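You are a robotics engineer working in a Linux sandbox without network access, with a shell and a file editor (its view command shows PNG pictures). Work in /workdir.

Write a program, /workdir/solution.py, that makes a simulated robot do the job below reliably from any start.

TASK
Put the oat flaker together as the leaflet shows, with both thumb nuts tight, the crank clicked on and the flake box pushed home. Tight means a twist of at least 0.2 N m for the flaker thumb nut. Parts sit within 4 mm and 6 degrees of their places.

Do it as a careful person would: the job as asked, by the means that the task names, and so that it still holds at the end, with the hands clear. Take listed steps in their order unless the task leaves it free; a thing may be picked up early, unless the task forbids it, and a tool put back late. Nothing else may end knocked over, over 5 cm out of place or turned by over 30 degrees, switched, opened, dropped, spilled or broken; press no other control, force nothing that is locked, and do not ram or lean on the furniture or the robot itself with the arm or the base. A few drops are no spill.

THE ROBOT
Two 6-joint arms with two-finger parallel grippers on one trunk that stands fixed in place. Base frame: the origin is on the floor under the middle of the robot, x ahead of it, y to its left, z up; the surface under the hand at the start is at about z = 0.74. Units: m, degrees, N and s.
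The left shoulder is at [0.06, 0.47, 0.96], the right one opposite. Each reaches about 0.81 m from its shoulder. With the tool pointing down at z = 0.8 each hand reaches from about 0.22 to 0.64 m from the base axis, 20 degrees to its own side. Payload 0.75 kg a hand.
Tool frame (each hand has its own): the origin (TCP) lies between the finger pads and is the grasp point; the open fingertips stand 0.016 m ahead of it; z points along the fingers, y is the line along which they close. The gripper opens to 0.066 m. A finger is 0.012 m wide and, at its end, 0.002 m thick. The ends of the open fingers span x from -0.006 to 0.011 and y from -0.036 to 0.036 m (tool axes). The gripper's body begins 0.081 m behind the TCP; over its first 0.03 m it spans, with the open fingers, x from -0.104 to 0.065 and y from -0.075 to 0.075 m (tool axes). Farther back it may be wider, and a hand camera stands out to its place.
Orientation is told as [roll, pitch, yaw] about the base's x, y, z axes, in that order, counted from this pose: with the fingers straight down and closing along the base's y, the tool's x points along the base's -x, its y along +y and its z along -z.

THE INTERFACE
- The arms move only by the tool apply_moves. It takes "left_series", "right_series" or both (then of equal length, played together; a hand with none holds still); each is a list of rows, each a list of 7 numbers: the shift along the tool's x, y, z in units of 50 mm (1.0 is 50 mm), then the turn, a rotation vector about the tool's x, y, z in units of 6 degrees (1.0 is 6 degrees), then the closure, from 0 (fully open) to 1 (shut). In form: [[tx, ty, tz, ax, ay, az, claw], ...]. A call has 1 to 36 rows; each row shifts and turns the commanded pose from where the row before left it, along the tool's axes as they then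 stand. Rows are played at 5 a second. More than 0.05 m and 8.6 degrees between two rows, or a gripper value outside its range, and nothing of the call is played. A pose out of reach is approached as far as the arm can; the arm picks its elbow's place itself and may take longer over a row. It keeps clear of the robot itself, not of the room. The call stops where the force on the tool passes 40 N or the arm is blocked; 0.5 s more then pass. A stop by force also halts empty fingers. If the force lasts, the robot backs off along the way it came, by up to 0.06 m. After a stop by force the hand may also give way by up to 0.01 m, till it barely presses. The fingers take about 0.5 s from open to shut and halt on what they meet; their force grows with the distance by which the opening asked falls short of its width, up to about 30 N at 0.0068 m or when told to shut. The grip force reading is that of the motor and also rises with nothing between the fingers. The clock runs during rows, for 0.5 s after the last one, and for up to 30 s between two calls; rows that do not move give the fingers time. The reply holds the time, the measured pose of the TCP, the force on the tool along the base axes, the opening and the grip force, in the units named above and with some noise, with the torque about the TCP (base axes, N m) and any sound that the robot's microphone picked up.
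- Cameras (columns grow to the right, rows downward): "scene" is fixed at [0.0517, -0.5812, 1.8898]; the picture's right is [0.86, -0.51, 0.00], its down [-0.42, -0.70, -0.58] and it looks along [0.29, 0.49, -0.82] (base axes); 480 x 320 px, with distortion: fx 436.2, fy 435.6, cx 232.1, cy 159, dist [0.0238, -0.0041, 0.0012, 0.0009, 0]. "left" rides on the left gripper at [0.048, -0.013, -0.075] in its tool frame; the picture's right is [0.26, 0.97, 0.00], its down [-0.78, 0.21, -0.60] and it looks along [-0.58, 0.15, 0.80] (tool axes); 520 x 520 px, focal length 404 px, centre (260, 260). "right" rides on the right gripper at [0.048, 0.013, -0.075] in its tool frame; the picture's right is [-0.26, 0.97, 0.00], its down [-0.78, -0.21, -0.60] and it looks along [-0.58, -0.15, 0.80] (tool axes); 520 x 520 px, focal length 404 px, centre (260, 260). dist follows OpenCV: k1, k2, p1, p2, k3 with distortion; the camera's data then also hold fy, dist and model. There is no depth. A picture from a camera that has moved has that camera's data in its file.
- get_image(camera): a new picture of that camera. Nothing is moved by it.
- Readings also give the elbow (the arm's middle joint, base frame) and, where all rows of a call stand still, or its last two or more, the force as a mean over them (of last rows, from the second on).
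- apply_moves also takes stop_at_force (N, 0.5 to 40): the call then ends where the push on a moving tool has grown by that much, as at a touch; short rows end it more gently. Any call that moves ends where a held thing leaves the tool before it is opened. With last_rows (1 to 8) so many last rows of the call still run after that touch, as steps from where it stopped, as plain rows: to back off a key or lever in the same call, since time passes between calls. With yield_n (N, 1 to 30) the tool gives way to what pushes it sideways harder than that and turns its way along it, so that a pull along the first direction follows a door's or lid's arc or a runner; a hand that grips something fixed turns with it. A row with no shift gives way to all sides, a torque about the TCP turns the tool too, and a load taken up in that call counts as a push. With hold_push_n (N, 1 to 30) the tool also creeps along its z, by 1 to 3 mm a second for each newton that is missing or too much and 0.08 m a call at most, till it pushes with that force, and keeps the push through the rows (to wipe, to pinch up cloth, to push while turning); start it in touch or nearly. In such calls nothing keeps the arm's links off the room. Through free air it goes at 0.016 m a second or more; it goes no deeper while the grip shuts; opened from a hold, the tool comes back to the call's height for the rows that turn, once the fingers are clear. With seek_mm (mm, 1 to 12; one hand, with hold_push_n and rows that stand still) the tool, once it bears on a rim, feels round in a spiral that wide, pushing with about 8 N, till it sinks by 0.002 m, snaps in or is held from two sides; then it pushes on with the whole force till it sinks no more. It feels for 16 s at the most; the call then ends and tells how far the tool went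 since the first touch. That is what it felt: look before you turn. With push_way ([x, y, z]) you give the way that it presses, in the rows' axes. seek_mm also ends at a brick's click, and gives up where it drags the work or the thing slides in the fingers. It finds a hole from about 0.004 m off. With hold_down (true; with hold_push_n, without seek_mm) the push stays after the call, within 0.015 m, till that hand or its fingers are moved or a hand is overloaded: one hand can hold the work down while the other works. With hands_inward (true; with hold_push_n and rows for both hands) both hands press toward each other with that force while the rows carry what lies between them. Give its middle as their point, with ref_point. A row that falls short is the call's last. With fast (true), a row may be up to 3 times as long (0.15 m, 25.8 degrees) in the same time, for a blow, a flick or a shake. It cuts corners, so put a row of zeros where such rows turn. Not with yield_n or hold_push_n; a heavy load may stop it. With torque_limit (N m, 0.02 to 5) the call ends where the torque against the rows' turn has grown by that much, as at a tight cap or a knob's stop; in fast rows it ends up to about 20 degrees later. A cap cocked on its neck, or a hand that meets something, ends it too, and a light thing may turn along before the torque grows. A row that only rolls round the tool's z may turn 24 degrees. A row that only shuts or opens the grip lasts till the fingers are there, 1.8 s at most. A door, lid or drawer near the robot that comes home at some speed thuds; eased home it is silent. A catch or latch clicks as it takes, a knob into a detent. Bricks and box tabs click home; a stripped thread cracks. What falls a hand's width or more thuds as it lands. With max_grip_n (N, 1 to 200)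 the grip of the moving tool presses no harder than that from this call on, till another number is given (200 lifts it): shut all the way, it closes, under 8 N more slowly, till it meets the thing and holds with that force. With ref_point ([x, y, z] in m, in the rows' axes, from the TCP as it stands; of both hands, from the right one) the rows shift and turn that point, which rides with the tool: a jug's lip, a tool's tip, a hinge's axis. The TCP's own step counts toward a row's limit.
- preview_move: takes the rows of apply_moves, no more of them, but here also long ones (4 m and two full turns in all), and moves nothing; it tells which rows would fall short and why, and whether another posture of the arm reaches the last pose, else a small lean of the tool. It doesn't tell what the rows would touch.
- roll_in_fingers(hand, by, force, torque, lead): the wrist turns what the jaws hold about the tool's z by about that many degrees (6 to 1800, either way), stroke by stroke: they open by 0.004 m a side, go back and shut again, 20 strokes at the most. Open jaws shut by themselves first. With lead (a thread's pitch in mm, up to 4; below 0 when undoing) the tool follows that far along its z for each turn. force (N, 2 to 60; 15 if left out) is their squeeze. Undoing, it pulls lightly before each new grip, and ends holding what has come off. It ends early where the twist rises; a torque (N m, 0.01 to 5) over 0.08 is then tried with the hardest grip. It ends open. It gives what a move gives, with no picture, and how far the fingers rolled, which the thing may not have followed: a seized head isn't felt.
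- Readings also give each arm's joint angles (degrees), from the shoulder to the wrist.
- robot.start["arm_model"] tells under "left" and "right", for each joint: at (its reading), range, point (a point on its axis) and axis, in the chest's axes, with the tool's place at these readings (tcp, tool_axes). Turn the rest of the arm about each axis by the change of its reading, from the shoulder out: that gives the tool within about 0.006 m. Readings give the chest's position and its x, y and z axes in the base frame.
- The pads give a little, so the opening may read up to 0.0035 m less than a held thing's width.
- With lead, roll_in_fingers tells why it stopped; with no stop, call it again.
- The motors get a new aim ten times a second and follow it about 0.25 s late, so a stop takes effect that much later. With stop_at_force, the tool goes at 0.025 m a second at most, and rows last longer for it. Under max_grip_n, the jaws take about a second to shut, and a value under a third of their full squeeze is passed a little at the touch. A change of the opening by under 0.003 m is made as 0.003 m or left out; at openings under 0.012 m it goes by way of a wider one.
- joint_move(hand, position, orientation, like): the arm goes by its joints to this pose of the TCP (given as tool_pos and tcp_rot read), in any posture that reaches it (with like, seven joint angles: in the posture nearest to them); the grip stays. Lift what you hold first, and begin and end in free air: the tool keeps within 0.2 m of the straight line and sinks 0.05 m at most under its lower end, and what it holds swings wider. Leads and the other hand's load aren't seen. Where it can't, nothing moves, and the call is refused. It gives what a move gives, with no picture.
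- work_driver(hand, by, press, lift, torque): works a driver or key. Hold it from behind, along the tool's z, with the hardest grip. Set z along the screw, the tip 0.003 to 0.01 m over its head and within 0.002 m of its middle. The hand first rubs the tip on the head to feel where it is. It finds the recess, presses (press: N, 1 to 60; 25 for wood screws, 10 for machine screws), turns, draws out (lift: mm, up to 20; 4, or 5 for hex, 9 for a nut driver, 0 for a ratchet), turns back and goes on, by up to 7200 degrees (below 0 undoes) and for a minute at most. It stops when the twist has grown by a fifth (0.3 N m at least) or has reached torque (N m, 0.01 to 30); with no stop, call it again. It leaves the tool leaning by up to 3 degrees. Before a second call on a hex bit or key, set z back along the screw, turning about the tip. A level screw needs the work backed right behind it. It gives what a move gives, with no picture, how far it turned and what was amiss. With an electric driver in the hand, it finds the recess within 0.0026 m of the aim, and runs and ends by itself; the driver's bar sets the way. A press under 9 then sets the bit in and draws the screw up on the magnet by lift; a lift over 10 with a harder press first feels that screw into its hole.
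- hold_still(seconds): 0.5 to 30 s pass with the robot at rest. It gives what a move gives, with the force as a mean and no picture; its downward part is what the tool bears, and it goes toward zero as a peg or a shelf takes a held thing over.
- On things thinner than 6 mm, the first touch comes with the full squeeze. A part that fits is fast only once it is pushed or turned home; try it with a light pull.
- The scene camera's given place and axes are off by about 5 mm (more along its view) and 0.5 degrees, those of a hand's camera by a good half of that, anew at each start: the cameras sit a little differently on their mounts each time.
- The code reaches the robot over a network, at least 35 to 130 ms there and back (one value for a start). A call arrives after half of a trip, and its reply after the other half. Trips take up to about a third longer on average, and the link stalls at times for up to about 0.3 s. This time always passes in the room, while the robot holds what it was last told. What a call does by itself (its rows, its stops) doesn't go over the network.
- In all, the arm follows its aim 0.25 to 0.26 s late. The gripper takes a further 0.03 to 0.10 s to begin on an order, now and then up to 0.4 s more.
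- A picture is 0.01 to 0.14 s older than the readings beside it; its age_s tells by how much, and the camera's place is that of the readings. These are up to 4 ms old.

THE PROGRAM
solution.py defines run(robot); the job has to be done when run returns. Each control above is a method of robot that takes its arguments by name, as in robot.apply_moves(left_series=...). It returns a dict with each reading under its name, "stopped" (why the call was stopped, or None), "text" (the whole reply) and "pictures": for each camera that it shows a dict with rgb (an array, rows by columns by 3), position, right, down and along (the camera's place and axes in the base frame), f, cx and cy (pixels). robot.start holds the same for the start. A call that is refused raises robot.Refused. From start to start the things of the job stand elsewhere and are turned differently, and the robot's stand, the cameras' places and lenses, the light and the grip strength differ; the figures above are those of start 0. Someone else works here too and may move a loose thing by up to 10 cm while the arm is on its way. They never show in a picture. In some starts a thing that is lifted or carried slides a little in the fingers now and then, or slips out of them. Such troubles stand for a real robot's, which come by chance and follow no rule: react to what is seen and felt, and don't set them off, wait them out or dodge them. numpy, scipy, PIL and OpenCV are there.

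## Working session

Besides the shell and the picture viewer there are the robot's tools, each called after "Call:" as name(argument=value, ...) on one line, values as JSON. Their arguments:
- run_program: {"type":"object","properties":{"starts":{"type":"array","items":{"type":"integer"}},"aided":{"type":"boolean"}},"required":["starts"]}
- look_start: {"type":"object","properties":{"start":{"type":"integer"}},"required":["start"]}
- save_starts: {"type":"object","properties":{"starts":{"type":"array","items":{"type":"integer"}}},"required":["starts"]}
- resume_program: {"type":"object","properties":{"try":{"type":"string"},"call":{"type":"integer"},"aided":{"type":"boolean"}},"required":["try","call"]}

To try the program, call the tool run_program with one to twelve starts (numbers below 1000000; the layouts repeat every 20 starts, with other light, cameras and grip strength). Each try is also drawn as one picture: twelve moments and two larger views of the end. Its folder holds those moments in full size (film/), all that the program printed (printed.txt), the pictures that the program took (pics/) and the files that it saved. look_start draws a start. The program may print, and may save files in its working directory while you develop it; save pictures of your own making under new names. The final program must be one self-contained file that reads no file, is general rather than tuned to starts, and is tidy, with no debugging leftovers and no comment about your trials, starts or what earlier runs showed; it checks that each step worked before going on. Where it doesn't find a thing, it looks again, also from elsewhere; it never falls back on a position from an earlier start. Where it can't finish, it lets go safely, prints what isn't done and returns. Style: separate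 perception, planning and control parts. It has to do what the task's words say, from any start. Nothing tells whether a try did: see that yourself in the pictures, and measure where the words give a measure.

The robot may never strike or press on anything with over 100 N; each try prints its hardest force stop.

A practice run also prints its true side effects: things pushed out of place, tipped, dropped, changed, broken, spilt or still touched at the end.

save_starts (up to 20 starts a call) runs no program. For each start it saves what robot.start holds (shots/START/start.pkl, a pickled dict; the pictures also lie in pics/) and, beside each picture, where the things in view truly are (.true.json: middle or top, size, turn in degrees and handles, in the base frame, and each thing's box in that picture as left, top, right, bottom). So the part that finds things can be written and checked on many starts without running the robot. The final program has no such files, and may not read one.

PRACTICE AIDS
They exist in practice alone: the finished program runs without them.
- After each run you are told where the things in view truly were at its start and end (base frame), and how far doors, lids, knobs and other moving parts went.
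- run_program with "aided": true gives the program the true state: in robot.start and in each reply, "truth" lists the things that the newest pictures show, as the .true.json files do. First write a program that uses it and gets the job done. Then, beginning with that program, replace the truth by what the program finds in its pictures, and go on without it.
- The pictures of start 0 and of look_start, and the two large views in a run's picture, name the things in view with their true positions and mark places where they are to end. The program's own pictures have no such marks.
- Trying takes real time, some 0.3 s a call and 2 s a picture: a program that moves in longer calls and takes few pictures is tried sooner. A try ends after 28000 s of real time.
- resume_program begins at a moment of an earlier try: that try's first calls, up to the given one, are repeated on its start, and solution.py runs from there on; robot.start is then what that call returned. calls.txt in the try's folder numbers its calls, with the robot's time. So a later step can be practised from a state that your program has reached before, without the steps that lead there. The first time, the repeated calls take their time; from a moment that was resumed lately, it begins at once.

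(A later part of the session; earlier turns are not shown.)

```bash
cd /workdir && cat src/f_planning.py
```

```text
# ======================================================================================
# Planning
# ======================================================================================

class Trouble(Exception):
    """A step did not work out."""


def raised(tool, height):
    return shifted(tool, EZ * max(0.0, height - tool[2, 3]))


def straight_path(chain, start, end, shares):
    """Joint positions at some shares of the way from start to end on which the TCP goes straight."""
    path, (first, last) = [], (chain.tool(joints)[:3, 3] for joints in (start, end))
    for share in shares:
        joints = start + share * (end - start)
        for _ in range(2):
            point = chain.tool(joints)[:3, 3]
            miss = first + share * (last - first) - point
            joints[:3] += np.linalg.lstsq(chain.jacobian(joints, point)[:3, :3], miss, rcond=0.02)[0]
        path.append(joints)
    return path


def level_path(arm, start, end, height):
    """Joint positions from start to end on which the tool stays above a height."""
    count = 2 + int(np.abs(np.degrees(end - start) / (3.5, 4, 5, 8, 7, 7)).max())
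    path = np.linspace(start, end, count + 1)[1:]
    for joints in path[:-1]:
        lifted = arm.joints_for(arm.chain.drawn_in(raised(arm.chain.tool(joints), height), 8))
        joints[:3] = lifted[:3]
    return list(path)


def fewest_joints(motion, wish):
    """A joint step for a small correction. Each joint that moves lands a little off, so few are used."""
    scatter = np.linalg.norm(motion, axis=0) * np.radians((0.06, 0.15, 0.15, 0.12, 0.15, 0.12))
    best = np.inf, None
    for count in range(1, 7):
        for used in map(list, itertools.combinations(range(6), count)):
            step = np.zeros(6)
            step[used] = np.linalg.lstsq(motion[:, used], wish, rcond=1e-2)[0]
            cost = ((motion @ step - wish) ** 2).sum() + 0.5 * (scatter[used] ** 2).sum()
            best = min(best, (cost, step), key=lambda entry: entry[0])
    return best[1]


def viewpoint(arm, point, distance, yaw, tilt, lowest, bodies=()):
    """A reachable tool pose, turned about as wished, from which the camera looks at a point."""
    options = []
    for more_yaw, more_tilt, farther in itertools.product(range(-60, 61, 15), range(-20, 31, 10), (0, 0.04, 0.1, 0.2)):
        rotation = leaning(yaw + more_yaw, tilt + more_tilt)
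        tool = pose(rotation, point - rotation @ carry(arm.eye.mount, EZ * (distance + farther)))
        options.append((abs(more_yaw) + 1.5 * abs(more_tilt) + 400 * farther, tool))
    for _, tool in sorted(options, key=lambda option: option[0]):
        if tool[2, 3] > lowest and tool[0, 3] > 0.2 and arm.margin(tool) > 3:
            if clearance(hand(FULL_GAP), tool, bodies) > 0.028:
                return tool
    raise Trouble(f"the {arm.side} camera cannot be brought to look at {np.round(point, 2)}")


NEAREST = 0.425  # Nearer to the trunk than this, the frame would leave no room to slide the box in.
LEFTWARD = 0.035 * EY  # The left hand can lean less toward its farthest seat than the right one, so it is favoured.


def work_spot(frame, table, shoulders):
    """Where to slide the frame, over bare table, so that both arms reach it well."""
    footprint = np.array(list(itertools.product(np.linspace(-0.076, 0.06, 24), np.linspace(-0.09, 0.09, 30))))
    footprint = footprint @ frame[:2, :2].T + frame[:2, 3]
    options = []
    for way in np.radians(np.arange(95, 266, 5)):
        for length in np.arange(0, 0.25, 0.004):
            shift = length * np.array([np.cos(way), np.sin(way)])
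            covered = (np.abs((footprint + shift - frame[:2, 3]) @ frame[:2, :2]) < (0.08, 0.094)).all(1)
            if length and (frame[0, 3] + shift[0] < NEAREST or not (covered | table.is_bare(footprint + shift)).all()):
                break
            reach = max(np.linalg.norm(frame[:2, 3] + shift - shoulder[:2]) for shoulder in shoulders + LEFTWARD)
            options.append((max(reach, 0.55) + 0.03 * length, *shift))
    return shifted(frame, (*min(options)[1:], 0))


Plan = namedtuple("Plan", "cost arm grip twin rest gap", defaults=[None, None, SAME, None, FULL_GAP])
NO_PLAN = Plan(300)
RELAYING_COST, AWKWARD = 70, 190
BACK_OFF = 0.045
MOST_LEVERAGE = 0.505  # Beyond this the shoulder's motor cannot raise a steel roller.


@cache
def hand(gap):
    return Shape(hand_solids(gap))


def opening(grip, room=22 * MM):
    return min(FULL_GAP, grip.width + room)


def withdrawn(tool, distance=BACK_OFF):
    return shifted(tool, -distance * tool[:3, 2])


def strain(arm, *tools):
    """A cost that grows as any of some neighbouring tool poses nears the arm's limits."""
    margin = arm.margin(*tools)
    return max(0.0, 10 - margin) ** 2 / 2 + 10 * (arm.bend_for(tools[0]) < 0) if margin > -2 else np.inf


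def burden(arm, kind, tool):
    """A cost that grows as the arm has to stretch out to lift a heavy part."""
    joints = arm.chain.solve(tool)
    if joints is None or kind not in (SHORT_ROLLER, LONG_ROLLER):
        return 0.0
    return 4 * max(0.0, 22 - (MOST_LEVERAGE - arm.chain.leverage(joints)) / MM)


def crowding(room):
    """A cost that grows as the hand comes close to other things."""
    return 3 * max(0.0, 5 - room / MM) ** 2


def slant(tool):
    """A cost that grows as the tool leans from pointing down."""
    lean = angle_between(tool[:3, 2], -EZ)
    return 0.3 * lean + max(0.0, lean - 35) ** 2 / 10


def before_seat(step, distance):
    return shifted(step.seat, -step.way * distance)


def crowding_at(tool, gap, floor, *groups):
    """A cost that grows as the hand comes close to the floor or to any group of bodies."""
    rooms = [clearance(hand(gap), tool, bodies) for bodies in groups]
    return sum(map(crowding, [*rooms, carry(tool, hand(gap).corners)[:, 2].min() - floor + 2 * MM]))


def cheapest(plans, worked_out, best=NO_PLAN):
    """The best of some plans once each is worked out in full, which is slow and only adds to its cost."""
    for plan in sorted(plans, key=lambda each: each.cost):
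        if plan.cost < best.cost:
            best = min(best, worked_out(plan), key=lambda each: each.cost)
    return best


def remembering(work):
    """Makes a slow function of a pose answer at once for a pose that it has met before."""
    known = {}

    def answer(place, *more):
        key = tuple(place.round(5).flat)
        if key not in known:
            known[key] = work(place, *more)
        return known[key]

    return answer


class Handling:
    """Works out how an arm can move the part of a step, among other things around it and those already fitted."""

    def __init__(self, arm, step, around, frame, fitted):
        self.arm, self.step, self.kind, self.frame, self.floor = arm, step, step.kind, frame, frame[2, 3]
        self.around, self.fitted = [*around, TRUNK], [(shape, frame @ seat) for shape, seat in fitted]
        self.passage, self.seating = remembering(self.passage), remembering(self.seating)
        self.transfer, self.righting = remembering(self.transfer), remembering(self.righting)

    def plan(self, place, spots):
        """The best way to go on with a part. If it is awkward to handle where it lies, it is first moved as it lies."""
        best = self.righting(place, spots)
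        print('  direct', self.arm.side, round(self.transfer(place).cost), 'righting', round(best.cost))  #DBG
        if best.cost < AWKWARD:
            return best
        return self.relaying(place, spots, lambda grip: [place[:3, :3]], lambda rest: self.righting(rest, []).cost, best)

    def righting(self, place, spots):
        """The best way to bring a part to its seat, to stand it upright first, or to lay it down if it is on its head."""
        if place[2, 2] < -0.5 and self.kind.handholds:
            return self.relaying(place, spots, lambda grip: [about(grip.tool[:3, 1], angle) for angle in (85, -85)],
                                 lambda rest: 0.0, NO_PLAN)
        return self.relaying(place, spots, lambda grip: [np.eye(3)], lambda rest: self.transfer(rest).cost,
                             self.transfer(place))

    def reaching(self, tool):
        return slant(tool) + strain(self.arm, tool, withdrawn(tool)) + burden(self.arm, self.kind, tool)

    def passage(self, tool, grip):
        """The cost and the gap with which the fingers best pass between a part and its neighbours."""
        gaps = [(cost, opening(grip, room * MM)) for cost, room in ((0, 22), (8, 14), (20, 9))]
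        return min((cost + 0.5 * crowding_at(tool, gap, self.floor, self.around), gap) for cost, gap in gaps)

    def seating(self, tool, grip):
        return crowding_at(tool, opening(grip, 8 * MM), self.floor, [(FRAME, self.frame), TRUNK], self.fitted)

    def transfer(self, place):
        """The grip that suits both picking a part up and bringing it to its seat."""
        step, plans = self.step, []
        put, wait = self.frame @ before_seat(step, step.free), self.frame @ shifted(step.seat, step.wait)
        for grip in self.kind.grips:
            cost = grip.cost + self.reaching(place @ grip.tool)
            for twin in self.kind.twins if cost < NO_PLAN.cost else ():
                tool = put @ twin @ grip.tool
                if tool[2, 2] < -0.45:
                    more = slant(tool) + strain(self.arm, tool, wait @ twin @ grip.tool) + 8 * tool[0, 0]
                    plans.append(Plan(cost + more, self.arm, grip, twin))

        def worked_out(plan):
            more, gap = self.passage(place @ plan.grip.tool, plan.grip)
            return plan._replace(cost=plan.cost + more + self.seating(put @ plan.twin @ plan.grip.tool, plan.grip), gap=gap)

        return cheapest(plans, worked_out)

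    def rests(self, spots, tips):
        """Poses in which to set a part down on some spots, tipped in one of some ways."""
        shape = self.kind.shape
        for spot, tip, yaw in itertools.product(spots, tips, range(-180, 180, 30)):
            rotation = about(EZ, yaw) @ tip
            x, y, _ = spot - rotation @ shape.middle
            yield pose(rotation, (x, y, self.floor + 3.5 * MM - (shape.corners @ rotation[2]).min()))

    def relaying(self, place, spots, tips, onward, best):
        """A way to set a part down anew, given the tips for a grip and the cost from there on; or the best so far."""
        plans = []
        for grip in [*self.kind.grips, *self.kind.handholds]:
            tool = place @ grip.tool
            cost = RELAYING_COST + self.reaching(tool)
            if cost < best.cost and abs(tool[2, 1]) < 0.3:
                plans += [Plan(cost + self.reaching(rest @ grip.tool), self.arm, grip, rest=rest)
                          for rest in self.rests(spots or [carry(place, self.kind.shape.middle)], tips(grip))]

        def worked_out(plan):
            more, gap = self.passage(place @ plan.grip.tool, plan.grip)
            more += self.passage(plan.rest @ plan.grip.tool, plan.grip)[0]
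            more += crowding(clearance(self.kind.shape, plan.rest, self.around) - 5 * MM)
            if plan.cost + more < best.cost:
                more += onward(plan.rest)
            return plan._replace(cost=plan.cost + more, gap=gap)

        return cheapest(plans, worked_out, best)


def is_within(step, place, distance):
    """Whether a part's place on the frame is in line with its seat and at most this far before it."""
    miss = min((difference(place, step.seat @ twin) for twin in step.kind.twins), key=np.linalg.norm)
    aside = miss[:3] - np.clip(miss[:3] @ step.way, -distance, 0) * step.way
    if step.kind is CRANK:
        miss[4] = 0
    return np.linalg.norm(aside) < 3.7 * MM and np.linalg.norm(miss[3:]) < np.radians(5)


NUT_OPENING = 37 * MM


def stroke_pose(arm, nut, tilt, swing):
    """The tool on a nut's head, leaning away from the shoulder and then swung about the stud."""
    rotation = leaning(heading(nut - arm.chain.shoulder) + swing, tilt)
    return pose(rotation, nut + 21.5 * MM * EZ - rotation @ (PINCH + 1.5 * MM * EZ))


def plan_strokes(arms, nut):
    """The arm, its tilt and its swing to either side that turn a nut farthest in one stroke."""
    options = [(swing - 0.3 * tilt, arm, tilt, swing)
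               for arm, tilt, swing in itertools.product(arms, range(0, 41, 5), range(30, 91, 5))
               if arm.margin(*(stroke_pose(arm, nut, tilt, angle) for angle in (0, -swing, swing))) > 4]
    if not options:
        raise Trouble("a thumb nut is out of reach")
    return max(options, key=lambda option: option[0] - max(0, option[2] - 30))[1:]


def plan_touch(arm, frame, point, way, bodies):
    """A tool pose on the frame in which the shut fingertips push a point, pointing as nearly as they can that way."""
    options = []
    for yaw, tilt in itertools.product(range(-90, 91, 15), range(30, 71, 5)):
        tool = pose(leaning(yaw, tilt), point - leaning(yaw, tilt) @ FINGERTIP)
        near, far = (frame @ shifted(tool, -way * distance) for distance in (8 * MM, 0.06))
        cost = angle_between(tool[:3, 2], way) + strain(arm, near, far)
        if cost < 120:
            cost += crowding(clearance(hand(0), near, bodies)) + crowding(clearance(hand(0), far, [TRUNK]))
            options.append((cost, tool))
    if not options:
        raise Trouble("the flaker is out of reach")
    return min(options, key=lambda option: option[0])[1]


def plan_pull(arm, frame, spot):
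    """A grip on the front edge of the cheek that leads on the way to the spot."""
    side = -1 if heading(frame[:, 3] - spot[:, 3]) + 5 * heading(frame[:, 0]) > 0 else 1
    options = []
    for grip in grips((-34, 37 * side, 42), 0, 18.1, (0,), range(45, 66, 5), best_tilt=55):
        tools = withdrawn(frame @ grip.tool, 0.06), frame @ grip.tool, spot @ grip.tool
        room = clearance(hand(opening(grip)), grip.tool, [(FRAME, SAME)])
        options.append((grip.cost + strain(arm, *tools) + crowding(room), grip))
    cost, grip = min(options, key=lambda option: option[0])
    if cost == np.inf:
        raise Trouble("the frame is out of reach")
    return grip
```

```bash
cd /workdir && cat src/g_control.py
```

```text
# ======================================================================================
# Control
# ======================================================================================

ROW_SHIFT, ROW_TURN, ROWS_PER_CALL = 0.05, 6.0, 36
MOST_LEAD = np.radians(6)
STIFFNESS = np.array([60, 200, 200, 70, 70, 10])
LEARNING = np.array([0.15, 0.35, 0.15, 0.15, 0.15, 0.15])


class Arm:
    """Moves one arm to true tool poses, allowing for its joint offsets and friction."""

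    def __init__(self, robot, side):
        self.robot, self.side, self.heard_snap = robot, side, False
        self.read = self.chain = Chain(robot.start["arm_model"][side], robot.start["chest position"])
        self.note(robot.start)
        self.eye = Eye(robot.start["pictures"][side], self.read.tool(self.read.modelled))
        self.lags = np.radians([(-0.1, 0.2, 0.1, -0.1, -0.1, -0.1), (0.1, 1.9, 0.8, 0.2, 0.3, 0.2)])
        self.aim, self.aim_known, self.claw = self.joints - self.lags.mean(0), False, 0.0

    def note(self, reply):
        rotation = Rotation.from_euler("xyz", reply[self.side + "_tcp_rot"], degrees=True).as_matrix() @ TOOL_DOWN
        self.joints = self.read.polished(self.read.from_readings(reply[self.side + "_joint angles"]),
                                         pose(rotation, reply[self.side + "_tool_pos"]))
        self.gap = reply[self.side + "_finger_gap"]
        self.force, self.moment = np.array(reply[self.side + "_ft_force"]), np.array(reply[self.side + "_moment"])
        self.reply = reply
        self.heard_snap |= any("heard" in line and "snap" in line for line in reply.get("text", "").splitlines())

    @property
    def tool(self):
        return self.chain.tool(self.joints)

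    @property
    def bend(self):
        return 1 if self.joints[4] >= 0 else -1

    def joints_for(self, tool, bend=None):
        joints = self.chain.solve(tool, bend or self.bend)
        if joints is None:
            raise Trouble(f"a pose is out of the {self.side} arm's reach")
        return joints

    def bend_for(self, tool):
        """Whether the wrist takes a pose better bent down (1) or up (-1)."""
        joints = self.chain.solve(tool)
        return -1 if joints is not None and abs(joints[3]) > np.radians(120) else 1

    def margin(self, tool, *neighbours):
        bend = self.bend_for(tool)
        return min(self.chain.margin(self.chain.solve(each, bend)) for each in (tool, *neighbours))

    def look(self):
        shot = self.robot.get_image(camera=self.side)["pictures"][self.side]
        self.joints = self.read.polished(self.joints, self.eye.read_tool(shot))
        return self.eye.picture(shot, self.tool, self.gap)

    def fits_a_row(self, start, end):
        """Whether a step of the aim is short enough. A loaded arm that is stretched far out can only rise slowly."""
        step, angles = difference(self.read.tool(end), self.read.tool(start)), np.degrees(end - start)
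        rise = max(0.25, 60 * (MOST_LEVERAGE - self.chain.leverage(start))) if self.claw == 1 else np.inf
        return (np.linalg.norm(step[:3]) < 0.047 and np.linalg.norm(step[3:]) < np.radians(8.3)
                and np.abs(angles).max() < 15 and -angles[1] < rise)

    def play(self, aims, **options):
        """Sends the motors through joint aims, a row or more each. Tells whether all rows were played."""
        rows, passed, ahead = [], self.aim, list(aims)
        while ahead:
            if self.fits_a_row(passed, ahead[0]):
                row = inverse(self.read.tool(passed)) @ self.read.tool(ahead[0])
                rows.append(np.r_[row[:3, 3] / ROW_SHIFT, np.degrees(turn_vector(row)) / ROW_TURN, self.claw].tolist())
                passed = ahead.pop(0)
            else:
                ahead.insert(0, (passed + ahead[0]) / 2)
        for first in range(0, len(rows), ROWS_PER_CALL):
            self.note(self.robot.apply_moves(**{self.side + "_series": rows[first:first + ROWS_PER_CALL]}, **options))
            if self.reply["stopped"] or "out of reach" in self.reply["text"]:
                self.forget_aim()
                if "left the tool" in self.reply["text"]:
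                    raise Trouble(f"a part slipped out of the {self.side} hand")
                return False
        self.aim = passed
        return True

    def forget_aim(self):
        self.aim, self.aim_known = self.joints.copy(), False

    def jump(self, aim):
        """Goes to a joint aim by the robot's own planner, which also makes the aim known again."""
        tool = self.read.tool(aim)
        angles = Rotation.from_matrix(tool[:3, :3] @ TOOL_DOWN).as_euler("xyz", degrees=True)
        self.note(self.robot.joint_move(hand=self.side, position=tool[:3, 3].tolist(), orientation=angles.tolist(),
                                        like=self.read.to_readings(aim)))
        self.aim, self.aim_known = aim, True
        if self.reply["stopped"]:
            self.forget_aim()

    def follow(self, path, free=True, **options):
        """Runs through joint positions, aiming past each by what the joints trail. In free air that is learnt."""
        reached, ways, aims = self.joints, np.zeros(6), []
        slack = np.radians(0.15)
        lag = np.clip(self.joints - self.aim, self.lags[0] - slack, self.lags[1] + slack)
        for joints in path:
            moves = np.abs(joints - reached) > np.radians(0.04)
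            ways = np.where(moves, np.sign(joints - reached), ways)
            reached = np.where(moves, joints, reached)
            aims.append(reached - np.select([ways > 0, ways < 0], self.lags, lag))
        if not self.play(aims + aims[-1:], **options):
            if free and np.linalg.norm(self.tool[:3, 3] - self.chain.tool(reached)[:3, 3]) > 0.02:
                raise Trouble(f"the {self.side} arm was held up on its way")
            return False
        if free and np.linalg.norm(self.force) < 12:
            surprise = np.clip(self.joints - reached, -np.radians(1), np.radians(1))
            self.lags += LEARNING * surprise * [ways > 0, ways < 0]
            self.lags = np.where(self.lags[0] > self.lags[1], self.lags.mean(0), self.lags)
        return True

    def line_to(self, end, pace, **options):
        """Moves the tool along a straight line to given joints, easing in at the end."""
        step = difference(self.chain.tool(end), self.tool)
        count = 1 + int(max(np.linalg.norm(step[:3]) / pace, np.linalg.norm(step[3:]) / np.radians(6)))
        shares = np.r_[np.arange(1, count), count - 0.4, count - 0.1, count] / count
        return self.follow(straight_path(self.chain, self.joints, end, shares), **options)

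    def glide(self, goal, pace, bends=(1, -1), **options):
        ends = [self.joints_for(self.chain.drawn_in(goal, 8), bend) for bend in bends]
        end = min(ends, key=lambda joints: abs(joints[3] - self.joints[3]))
        return self.line_to(self.chain.beside(end, self.joints), pace, **options)

    def settle(self, goal, tolerance=1.0 * MM, point=(0, 0, 0), way=None, tries=6):
        """Corrects the pose until a point of the tool is within tolerance; along the given way less is asked."""
        for _ in range(tries):
            miss = carry(goal, point) - carry(self.tool, point)
            if way is not None:
                miss -= np.clip(miss @ way, -2 * MM, 3 * MM) * way
            if np.linalg.norm(miss) < tolerance and np.linalg.norm(difference(goal, self.tool)[3:]) < np.radians(0.8):
                return True
            motion = self.chain.jacobian(self.joints, carry(self.tool, point)) / spread(1, 0.8)[:, None]
            wish = np.r_[miss, difference(goal, self.tool)[3:]] / spread(1, 0.8)
            self.follow([self.joints + fewest_joints(motion, wish)])
        return False

    def approach(self, goal):
        """Covers the last few centimetres along the fingers in stages, centring anew at each."""
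        for distance in (0.027, 0.018, 0.009, 0.0):
            stage = withdrawn(goal, distance)
            self.glide(stage, 0.003)
            self.settle(stage, 1.5 * MM, PINCH, goal[:3, 2] if distance else None, tries=2 if distance else 3)
            if np.linalg.norm(stage[:3, 3] - self.tool[:3, 3]) > 6.5 * MM:
                raise Trouble(f"something is in the {self.side} hand's way")

    def travel(self, goal, height, work=None):
        """Goes up to a height of the tool, across and down to the goal, in the posture for the work pose beyond it."""
        end = self.joints_for(self.chain.drawn_in(goal, 8), self.bend_for(goal if work is None else work))
        up, above = (self.chain.drawn_in(raised(tool, height)) for tool in (self.tool, goal))
        if not self.aim_known:
            self.jump(self.joints - self.lags.mean(0))
        if self.tool[2, 3] < height - 0.01:
            self.glide(up, 0.03, [self.bend_for(up)])
        top = self.chain.beside(self.joints_for(above, self.bend_for(above)), end)
        self.follow(level_path(self, self.joints, top, height))
        if np.linalg.norm(goal[:3, 3] - self.tool[:3, 3]) > 0.008:
            self.line_to(end, 0.03)

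    def open(self, gap=FULL_GAP):
        self.claw = float(np.clip(1 - gap / FULL_GAP, 0, 1))
        self.play([self.aim])

    def shut(self):
        self.open(0.0)

    def let_go(self, room=9 * MM):
        """Opens the fingers a little, backs away and opens them fully."""
        self.open(self.gap + room)
        self.glide(withdrawn(self.tool, 0.06), 0.01)
        self.open()

    def relax(self):
        """Takes the strain off whatever the hand is pressing on."""
        self.play([self.joints - self.lags.mean(0)] * 2)

    def seek(self, way):
        """Feels round for the hole on whose rim a held part bears from above."""
        self.play([self.aim] * 5, hold_push_n=4, seek_mm=4, push_way=(way @ self.read.tool(self.aim)[:3, :3]).tolist())
        self.jump(self.joints - self.lags.mean(0))

    def give(self, force, point):
        """How far the soft joints have to be aimed past their places to put a force on a point."""
        return force @ self.chain.jacobian(self.joints, point)[:3] / STIFFNESS

    def wriggle(self, centre, way):
        """Circles round a pose while leaning lightly along a level way, so that a part slips off a rim into its hole."""
        side, lead = unit(np.cross(way, EZ)), self.give(1.5 * way, centre[:3, 3])
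        shifts = [3.5 * MM * np.sin(angle / 6) * (np.cos(angle) * side + np.sin(angle) * EZ)
                  for angle in np.linspace(0, 6 * np.pi, 34)]
        self.follow([self.joints_for(shifted(centre, shift)) + lead for shift in shifts], free=False)

    def bear(self, joints, force, point):
        """Leans the hand, from given joints, with about this force on what it touches at a point."""
        lead = np.clip(self.give(force, point), -MOST_LEAD, MOST_LEAD)
        self.play([joints + lead - np.where(lead > 0, self.lags[0], self.lags[1])] * 2)

    def shove(self, goal, way, most):
        """Pushes something along a level line toward the goal, leaning in as hard as it resists, up to a force."""
        force = 0.0
        for _ in range(50):
            left = (goal[:3, 3] - self.tool[:3, 3]) @ way
            if left < 0 or force > most:
                break
            joints, give = self.joints_for(shifted(goal, (4 * MM - left) * way)), self.give(way, self.tool[:3, 3])
            self.follow([joints + force * give], free=False)
            force = max(0.0, force + 0.8 * give @ (joints - self.joints) / (give @ give))
            print('  shove', difference(self.tool, shifted(goal, -left * way)) / spread(1, 1), round(left * 1000, 1), round(force, 1), self.force)  #DBG

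    def force_to(self, goal, gain=0.8):
        """Adds what the joints still lack to their aims, so that they bear harder toward the goal."""
        aim = self.aim + gain * (self.joints_for(self.chain.drawn_in(goal, 8)) - self.joints)
        return self.play([np.clip(aim, self.joints - MOST_LEAD, self.joints + MOST_LEAD)])

    def drag(self, shift):
        """Slides what the hand grips over the table, bearing part of its weight. Gives the shift that was made."""
        start, way, length = self.tool, unit(shift), np.linalg.norm(shift)
        for stroke in range(50):
            gone = (self.tool[:3, 3] - start[:3, 3]) @ way
            if gone > length - 3 * MM or self.gap < 5 * MM:
                break
            lift = 5 * MM if self.force[2] > -10 else 0.0
            lead = 0.015 if stroke > 5 or not lift else 0.0
            self.force_to(shifted(start, way * min(length, gone + lead) + lift * EZ))
        print('  dragged', stroke, (self.tool[:3, 3] - start[:3, 3]) * 1000, self.force, self.gap)  #DBG
        self.relax()
        return self.tool[:3, 3] - start[:3, 3]
```

```bash
cd /workdir && cat src/h_bench.py
```

```text
# ======================================================================================
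# Keeping track of the bench
# ======================================================================================

TABLE_HEIGHT = 0.74
FRAME_VIEWS = [(30, 0, 0.3), (75, -20, 0.26), (50, 20, 0.32), (0, -25, 0.26), (-35, 5, 0.3), (10, 20, 0.34)]
FRAME_SPOTS = [(0.5, 0.05), (0.5, -0.05), (0.5, 0.2), (0.5, -0.2), (0.38, 0.05), (0.62, -0.05)]
PART_SPOTS = [(0.52, 0.27), (0.45, 0.42), (0.42, 0.2), (0.64, 0.2), (0.62, 0.42), (0.56, 0.04), (0.45, 0.58)]
FRAME_DOUBT = firmness(spread((4, 4, 3), (0.6, 0.6, 1.5)), pivot=0.1 * EZ)
FRAME_PUSHED = firmness(spread((12, 12, 3), (0.7, 0.7, 8)))

Loose = namedtuple("Loose", "kind place merit eye sure", defaults=[np.zeros(3), False])


def on_table(points):
    return (points[..., 0] > 0.15) & (points[..., 0] < 0.8) & (np.abs(points[..., 1]) < 0.75)


def shows_frame(sighting):
    return sighting.quality > 0.35 and sighting.support > 40


def middle(part):
    return carry(part.place, part.kind.shape.middle)


def apart(part, other):
    return np.linalg.norm(middle(part) - middle(other))


def confirms(part, earlier):
    """Whether a part shows at the same spot from elsewhere, as a drawing of it on the leaflet would not."""
    return (part.kind is earlier.kind and apart(part, earlier) < 7 * MM
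            and (earlier.sure or np.linalg.norm(part.eye - earlier.eye) > 0.04))


def rules_out(other, part):
    """Whether a part cannot be where it seemed to be, since another stands there or would have hidden it."""
    eye, point = carry(inverse(other.place), [part.eye, middle(part)])
    depths, _ = other.kind.shape.cast(eye, unit(point - eye)[None])
    return apart(part, other) < 0.024 or depths[0] < np.linalg.norm(point - eye)


class Bench:
    """What is known of the things on the table, and the looks that keep it up to date."""

    def __init__(self, arms):
        self.arms = self.left, self.right = arms
        self.frame, self.table, self.readings, self.stand = None, None, [], 0
        self.flaker, self.fitted, self.loose, self.found, self.dropped = FRAME, [], [], [], set()

    @property
    def missing(self):
        """The kinds of parts that are still to be fitted, by their shapes."""
        return {step.kind.shape: step.kind for step in LEAFLET[len(self.fitted):]}

    def note_fitted(self, shape, seat):
        self.fitted.append((shape, seat))
        self.flaker = joined([(FRAME, SAME), *self.fitted], "flaker")
        self.loose = [part for part in self.loose if part.kind.shape in self.missing]

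    def arm_for(self, kind):
        return self.left if kind.side == "left" else self.right

    def other(self, arm):
        return self.right if arm is self.left else self.left

    @property
    def safe_height(self):
        return TABLE_HEIGHT + self.flaker.corners[:, 2].max() + 0.06

    @property
    def floor(self):
        """The height at which loose parts rest, on a tray or about as well on the table."""
        return self.frame[2, 3] + 3 * MM

    def park(self, arm):
        rest = pose(leaning(0, 0), (0.33, 0.9 * arm.chain.shoulder[1], self.safe_height + 0.04))
        if np.linalg.norm(arm.tool[:3, 3] - rest[:3, 3]) > 0.08:
            arm.travel(rest, self.safe_height)

    def look_at(self, arm, point, distance, yaw=0.0, tilt=0.0):
        """A picture of a point; the yaw counts outward from the direction in which the arm reaches for it."""
        yaw = yaw * np.sign(arm.chain.shoulder[1]) + heading(point - arm.chain.shoulder)
        arm.travel(viewpoint(arm, point, distance, yaw, tilt, self.safe_height), self.safe_height)
        return arm.look()

    def watch(self, arm, point, bodies):
        """Posts a camera low beside the work, clear of the given bodies."""
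        tool = viewpoint(arm, point, 0.27, heading(point - arm.chain.shoulder), 25, TABLE_HEIGHT + 0.14, bodies)
        arm.travel(tool, self.safe_height)

    def find_mounts(self):
        for arm in self.arms:
            shots = [arm.robot.start["pictures"][arm.side]]
            arm.travel(pose(leaning(0, 0), (0.4, 0.7 * arm.chain.shoulder[1], 1.03)), self.safe_height)
            shots.append(arm.look().shot)
            self.park(arm)
            arm.eye.find_mount(shots + [arm.look().shot], arm.gap)

    def find_frame(self):
        """Looks about for the frame; gives the arm that saw it."""
        stances = [flat_pose(0, 0, TABLE_HEIGHT, yaw) for yaw in range(-72, 73, 12)]
        for x, y in FRAME_SPOTS:
            arm = self.left if y > 0 else self.right
            self.park(self.other(arm))
            picture = self.look_at(arm, np.array([x, y, TABLE_HEIGHT + 0.05]), 0.38, 35, -5)
            spots = picture.patches(self.flaker, TABLE_HEIGHT + self.flaker.middle[2], on_table)
            found = picture.search(self.flaker, spots, stances, firmness(spread((50, 50, 20), (4, 4, 10))))
            if found and found[0].quality > 0.45 and found[0].support > 80:
                self.frame, self.stand = found[0].place, self.stand + 1
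                return arm
        raise Trouble("the frame was not found")

    def study_frame(self, arm, views):
        """Sights the frame from several sides and calibrates the arm on it; gives the joints and pictures."""
        self.park(self.other(arm))
        taken = []
        for yaw, tilt, distance in views:
            picture = self.look_at(arm, carry(self.frame, (0, 0, 0.06)), distance, yaw, tilt)
            taken.append((arm.joints, picture.shot))
            known = sum(reading.arm is arm for reading in self.readings)
            sighting = picture.track(self.flaker, self.frame, firmness(spread(20, 4) if known < 3 else spread(10, 2)))
            if sighting.quality > 0.45 and sighting.support > 80:
                self.readings.append(Reading(arm, arm.joints, picture.camera, sighting, self.stand))
                chains, places = calibrate(self.arms, self.readings, TABLE_HEIGHT)
                self.frame = places[self.stand]
                for each in self.arms:
                    each.chain = chains[each]
        return taken

    def map_table(self, arm, taken):
        for yaw in (20, 70):
            shot = self.look_at(arm, carry(self.frame, (-0.14, -0.4 * self.frame[1, 3], 0)), 0.4, yaw, -30).shot
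            taken.append((arm.joints, shot))
        pictures = [arm.eye.picture(shot, arm.chain.tool(joints), FULL_GAP) for joints, shot in taken]
        self.table = TableMap(pictures, FRAME, self.frame)

    def note_frame(self, place):
        self.frame = flat_pose(*carry(place, 0.1 * EZ)[:2], self.frame[2, 3], heading(place[:, 0]))

    def sight_frame(self, picture, prior=FRAME_DOUBT):
        """The frame's pose as this picture has it, which also makes up for what is left of the arm's errors."""
        sighting = picture.track(self.flaker, self.frame, prior)
        if not shows_frame(sighting):
            raise Trouble("the frame is not where it was")
        self.note_frame(sighting.place)
        return sighting.place

    def frame_is_near(self, arm):
        """Whether the frame still stands about where it stood."""
        self.park(self.other(arm))
        picture = self.look_at(arm, carry(self.frame, (0, 0, 0.08)), 0.3, 20)
        sighting = picture.track(self.flaker, self.frame, FRAME_PUSHED)
        if sighting.quality > 0.42:
            self.note_frame(sighting.place)
        return sighting.quality > 0.42

    def sight_part(self, picture, shape, guesses, doubt, others=()):
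        """Sightings of a part that lies near one of some places on the frame and of the frame, if both show."""
        hiding = [(shape, self.frame @ guesses[0])] if len(guesses) == 1 else []
        frame = picture.track(self.flaker, self.frame, FRAME_DOUBT, [*hiding, *others])
        if not shows_frame(frame):
            return None
        others, prior = [(self.flaker, frame.place), *others], firmness(doubt)
        guesses = sorted((frame.place @ guess for guess in guesses),
                         key=lambda guess: -picture.slide(shape, guess, prior, others, 8)[0])
        part = max((picture.track(shape, guess, prior, others) for guess in guesses[:3]), key=merit)
        if part.quality > 0.35 and part.support > 20 and picture.colour_lead(shape, part.place, others) > -0.05:
            self.note_frame(frame.place)
            return part, frame
        return None

    def inspect(self, step, distance, at_hand):
        """A part's place on the frame, if it is in line with its seat and at most this far before it; else None.

        A hand that has just left the part looks from where it is. What seems amiss gets a look from elsewhere.
        """
        kind, arm = step.kind, at_hand or self.arm_for(step.kind)
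        guesses = [before_seat(step, each) @ twin for each in np.unique(np.linspace(0, distance, 3))
                   for twin in (kind.twins if kind is CRANK else [SAME])]
        for yaw in (None, 0, 40) if at_hand else (0, 40):
            if yaw is None:
                views = [(arm.look(), ()), (self.other(arm).look(), [(hand(FULL_GAP), arm.tool)])]
            else:
                self.park(self.other(arm))
                views = [(self.look_at(arm, carry(self.frame @ step.seat, kind.shape.middle), 0.22, yaw, 10), ())]
            pairs = [self.sight_part(picture, kind.shape, guesses, spread(4, 5), others) for picture, others in views]
            pairs = [pair for pair in pairs if pair]
            if pairs:
                first = inverse(pairs[0][1].place) @ pairs[0][0].place
                guess = min(guesses, key=lambda each: np.linalg.norm(difference(each, first) / spread(1, 1)))
                place = inverse(self.frame) @ nudged(self.frame @ guess, joint_step(pairs, guess, firmness(spread(4, 5))))
                print('inspect', kind.shape.name, yaw, np.round(difference(place, guess) / spread(1, 1), 1), np.round(difference(guess, step.seat) / spread(1, 1)))  #DBG
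                if is_within(step, place, distance):
                    return place
        return None

    def resting(self, kind, shift, yaw):
        """The prior for a loose part within so many mm and degrees: flat on its floor, unless it may have tumbled."""
        rise, tilt = (4, 5) if kind.shape in self.dropped else (2.2, 0.5)
        return firmness(spread((shift, shift, rise), (tilt, tilt, yaw)))

    def survey(self, picture, kinds):
        """Notes the loose parts that a picture shows. Gives them, and the doubtful matches."""
        flaker, found, doubtful = [(self.flaker, self.frame)], [], []
        covered = picture.silhouette(flaker)

        def allowed(points):
            return on_table(points) & (sample(covered, picture.pixels(points)) == 0)

        for kind in kinds:
            ways = tumbles(kind, self.floor) if kind.shape in self.dropped else [lies(kind, self.floor)]
            spots = picture.patches(kind.shape, carry(ways[0][0], kind.shape.middle)[2], allowed)
            anywhere = self.resting(kind, 50, 10)
            sightings = [match for way in ways for match in picture.search(kind.shape, spots, way, anywhere, flaker)]
            for part in [part for part in self.loose if part.kind is kind]:
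                sightings.append(picture.track(kind.shape, part.place, self.resting(kind, 5, 5), flaker))
                if sightings[-1].quality < 0.4 and picture.shown_share(kind.shape, part.place, flaker) > 0.7:
                    self.forget(part)
            for sighting in [each for each in sightings if on_table(each.place[:3, 3])]:
                part = Loose(kind, sighting.place, merit(sighting), picture.camera[:3, 3], False)
                if picture.convinces(kind, sighting, anywhere, flaker):
                    sure = sighting.quality > 0.5 and any(confirms(part, earlier) for earlier in self.loose)
                    found.append(part._replace(sure=sure))
                elif sighting.quality > 0.45:
                    doubtful.append(part)
        self.take_in(found)
        print('loose', [(p.kind.shape.name, np.round(p.place[:3, 3] * 1000).astype(int).tolist()) for p in self.loose if any(p is f for f in found)])  #DBG
        return [part for part in self.loose if any(part is new for new in found)], list(filter(self.vacant, doubtful))

    def take_in(self, found):
        """Adds parts to those that are known. Of two that rule each other out, the better match stays."""
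        known = [old for old in self.loose if all(new.kind is not old.kind or apart(new, old) > 0.024 for new in found)]
        self.loose = []
        for part in sorted(found + known, key=lambda each: -each.merit):
            if self.vacant(part):
                self.loose.append(part)

    def vacant(self, part):
        return not any(rules_out(other, part) for other in self.loose)

    def look_around(self, arm, spot):
        """Close pictures of a spot from three sides."""
        pictures, bodies = [], [*self.around(None), TRUNK]
        self.park(self.other(arm))
        for yaw in heading(spot - arm.chain.shoulder) + np.array([-50, 0, 50]):
            arm.travel(viewpoint(arm, spot, 0.21, yaw, 5, TABLE_HEIGHT + 0.09, bodies), self.safe_height)
            pictures.append(arm.look())
        return pictures

    def examine(self, pictures, kind, spots, ways):
        """The part that suits all the pictures best, lying in one of some ways near some spots; None if none does."""
        shape, flaker = kind.shape, [(self.flaker, self.frame)]
        guesses = [match.place for picture, way in itertools.product(pictures, ways)
                   for match in picture.search(shape, spots, way, self.resting(kind, 50, 10), flaker)[:len(spots)]]
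        trials = [[picture.track(shape, guess, firmness(spread(2, 1)), flaker) for picture in pictures]
                  for guess in guesses if self.has_room(shape, guess)]
        trials = [sightings for sightings in trials if np.median([each.quality for each in sightings]) > 0.37]
        if not trials:
            return None
        sightings = max(trials, key=lambda each: sum(map(merit, each)))
        best, picture = max(zip(sightings, pictures), key=lambda pair: merit(pair[0]))
        print('examined', shape.name, len(guesses), len(trials), [f'{s.quality:.2f} {s.support:.0f}' for s in sightings], best.place[:3, 3] * 1000, best.place[2, :3], round(picture.colour_lead(shape, best.place, flaker), 2))  #DBG
        if best.support < 20 or picture.colour_lead(shape, best.place, flaker) < -0.05:
            return None
        return Loose(kind, best.place, merit(best), picture.camera[:3, 3], True)

    def has_room(self, shape, place):
        """Whether a shape could be in a place without reaching into the flaker."""
        inside = self.flaker.distance(carry(inverse(self.frame) @ place, [shape.middle])) < 0
        return not inside and clearance(shape, place, [(self.flaker, self.frame)]) > -5 * MM

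    def find_on_frame(self, step):
        """Looks for the part of a step on the frame, where it may have been caught askew or have fallen over."""
        kind, seat = step.kind, self.frame @ step.seat
        self.dropped.add(kind.shape)
        spot = carry(seat, kind.shape.middle) + 0.01 * EZ
        pictures = self.look_around(self.arm_for(kind), spot)
        spots = pictures[1].patches(kind.shape, spot[2], lambda points: np.linalg.norm(points - spot, axis=-1) < 0.11, 3)
        ways = [skews(seat, rise * MM) for rise in (4, 16, 28)] + tumbles(kind, seat[2, 3] + 5 * MM)
        return self.examine(pictures, kind, [spot, *spots], ways)

    def find(self, kind):
        """Looks for a loose part, first where it was last seen and then all over the table."""
        first = 1 if kind.side == "left" else -1
        last = [middle(part)[:2] for part in self.loose if part.kind is kind]
        spots = [(x, y * side) for side in (first, -first) for x, y in PART_SPOTS]
        if last:
            spots = last + sorted(spots, key=lambda spot: np.linalg.norm(spot - last[0]))
        for yaw, (x, y) in itertools.product((15, -45), spots):
            for more_yaw, distance in ((0, 0.34), (-30, 0.27), (20, 0.3)):
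                arm = self.left if y + 0.1 * first > 0 else self.right
                kinds = [each for each in self.missing.values() if each is kind or each.side == arm.side]
                self.park(self.other(arm))
                point = np.array([max(x, 0.3), y, TABLE_HEIGHT + 0.02])
                picture = self.look_at(arm, point, distance, yaw + more_yaw, -10)
                found, doubtful = ([part for part in parts if part.kind is kind] for parts in self.survey(picture, kinds))
                if not found + doubtful:
                    break
                x, y, _ = middle((found + doubtful)[0])
                if found and found[0].sure:
                    part = found[0]
                    if kind.shape in self.dropped and kind.falls:
                        pictures = self.look_around(arm, middle(part))
                        self.forget(part)
                        part = self.examine(pictures, kind, [middle(part)], tumbles(kind, self.floor))
                    if part:
                        self.take_in([part])
                        self.found.append(part)
                        return part
        self.dropped.add(kind.shape)
        raise Trouble(f"the {kind.shape.name} was not found")

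    def follow_part(self, picture, part, place, doubt):
        """Where a picture shows a loose part that was within some millimetres and degrees of a place."""
        sighting = picture.track(part.kind.shape, place, self.resting(part.kind, doubt, doubt), self.around(part))
        if sighting.quality < 0.35:
            raise Trouble(f"the {part.kind.shape.name} is no longer where it was")
        return sighting.place

    def note_dropped(self, kind, point):
        """Has the search for a part begin under where it was lost, and allow for its having fallen over."""
        self.dropped.add(kind.shape)
        self.loose.insert(0, Loose(kind, shifted(lies(kind, self.floor)[0], point * (1, 1, 0)), 0.0))

    def spots_for(self, part):
        """Spots where parts about as large have stood level, so that there is flat room for this one."""
        return [middle(other) for other in self.found
                if other.kind.shape.radius > 0.7 * part.kind.shape.radius and other.place[2, 2] > 0.999]

    def forget(self, part):
        self.loose = [other for other in self.loose if other is not part]

    def around(self, part):
        """The bodies that a hand must keep clear of at a loose part."""
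        return [(self.flaker, self.frame)] + [(other.kind.shape, other.place) for other in self.loose if other is not part]
```

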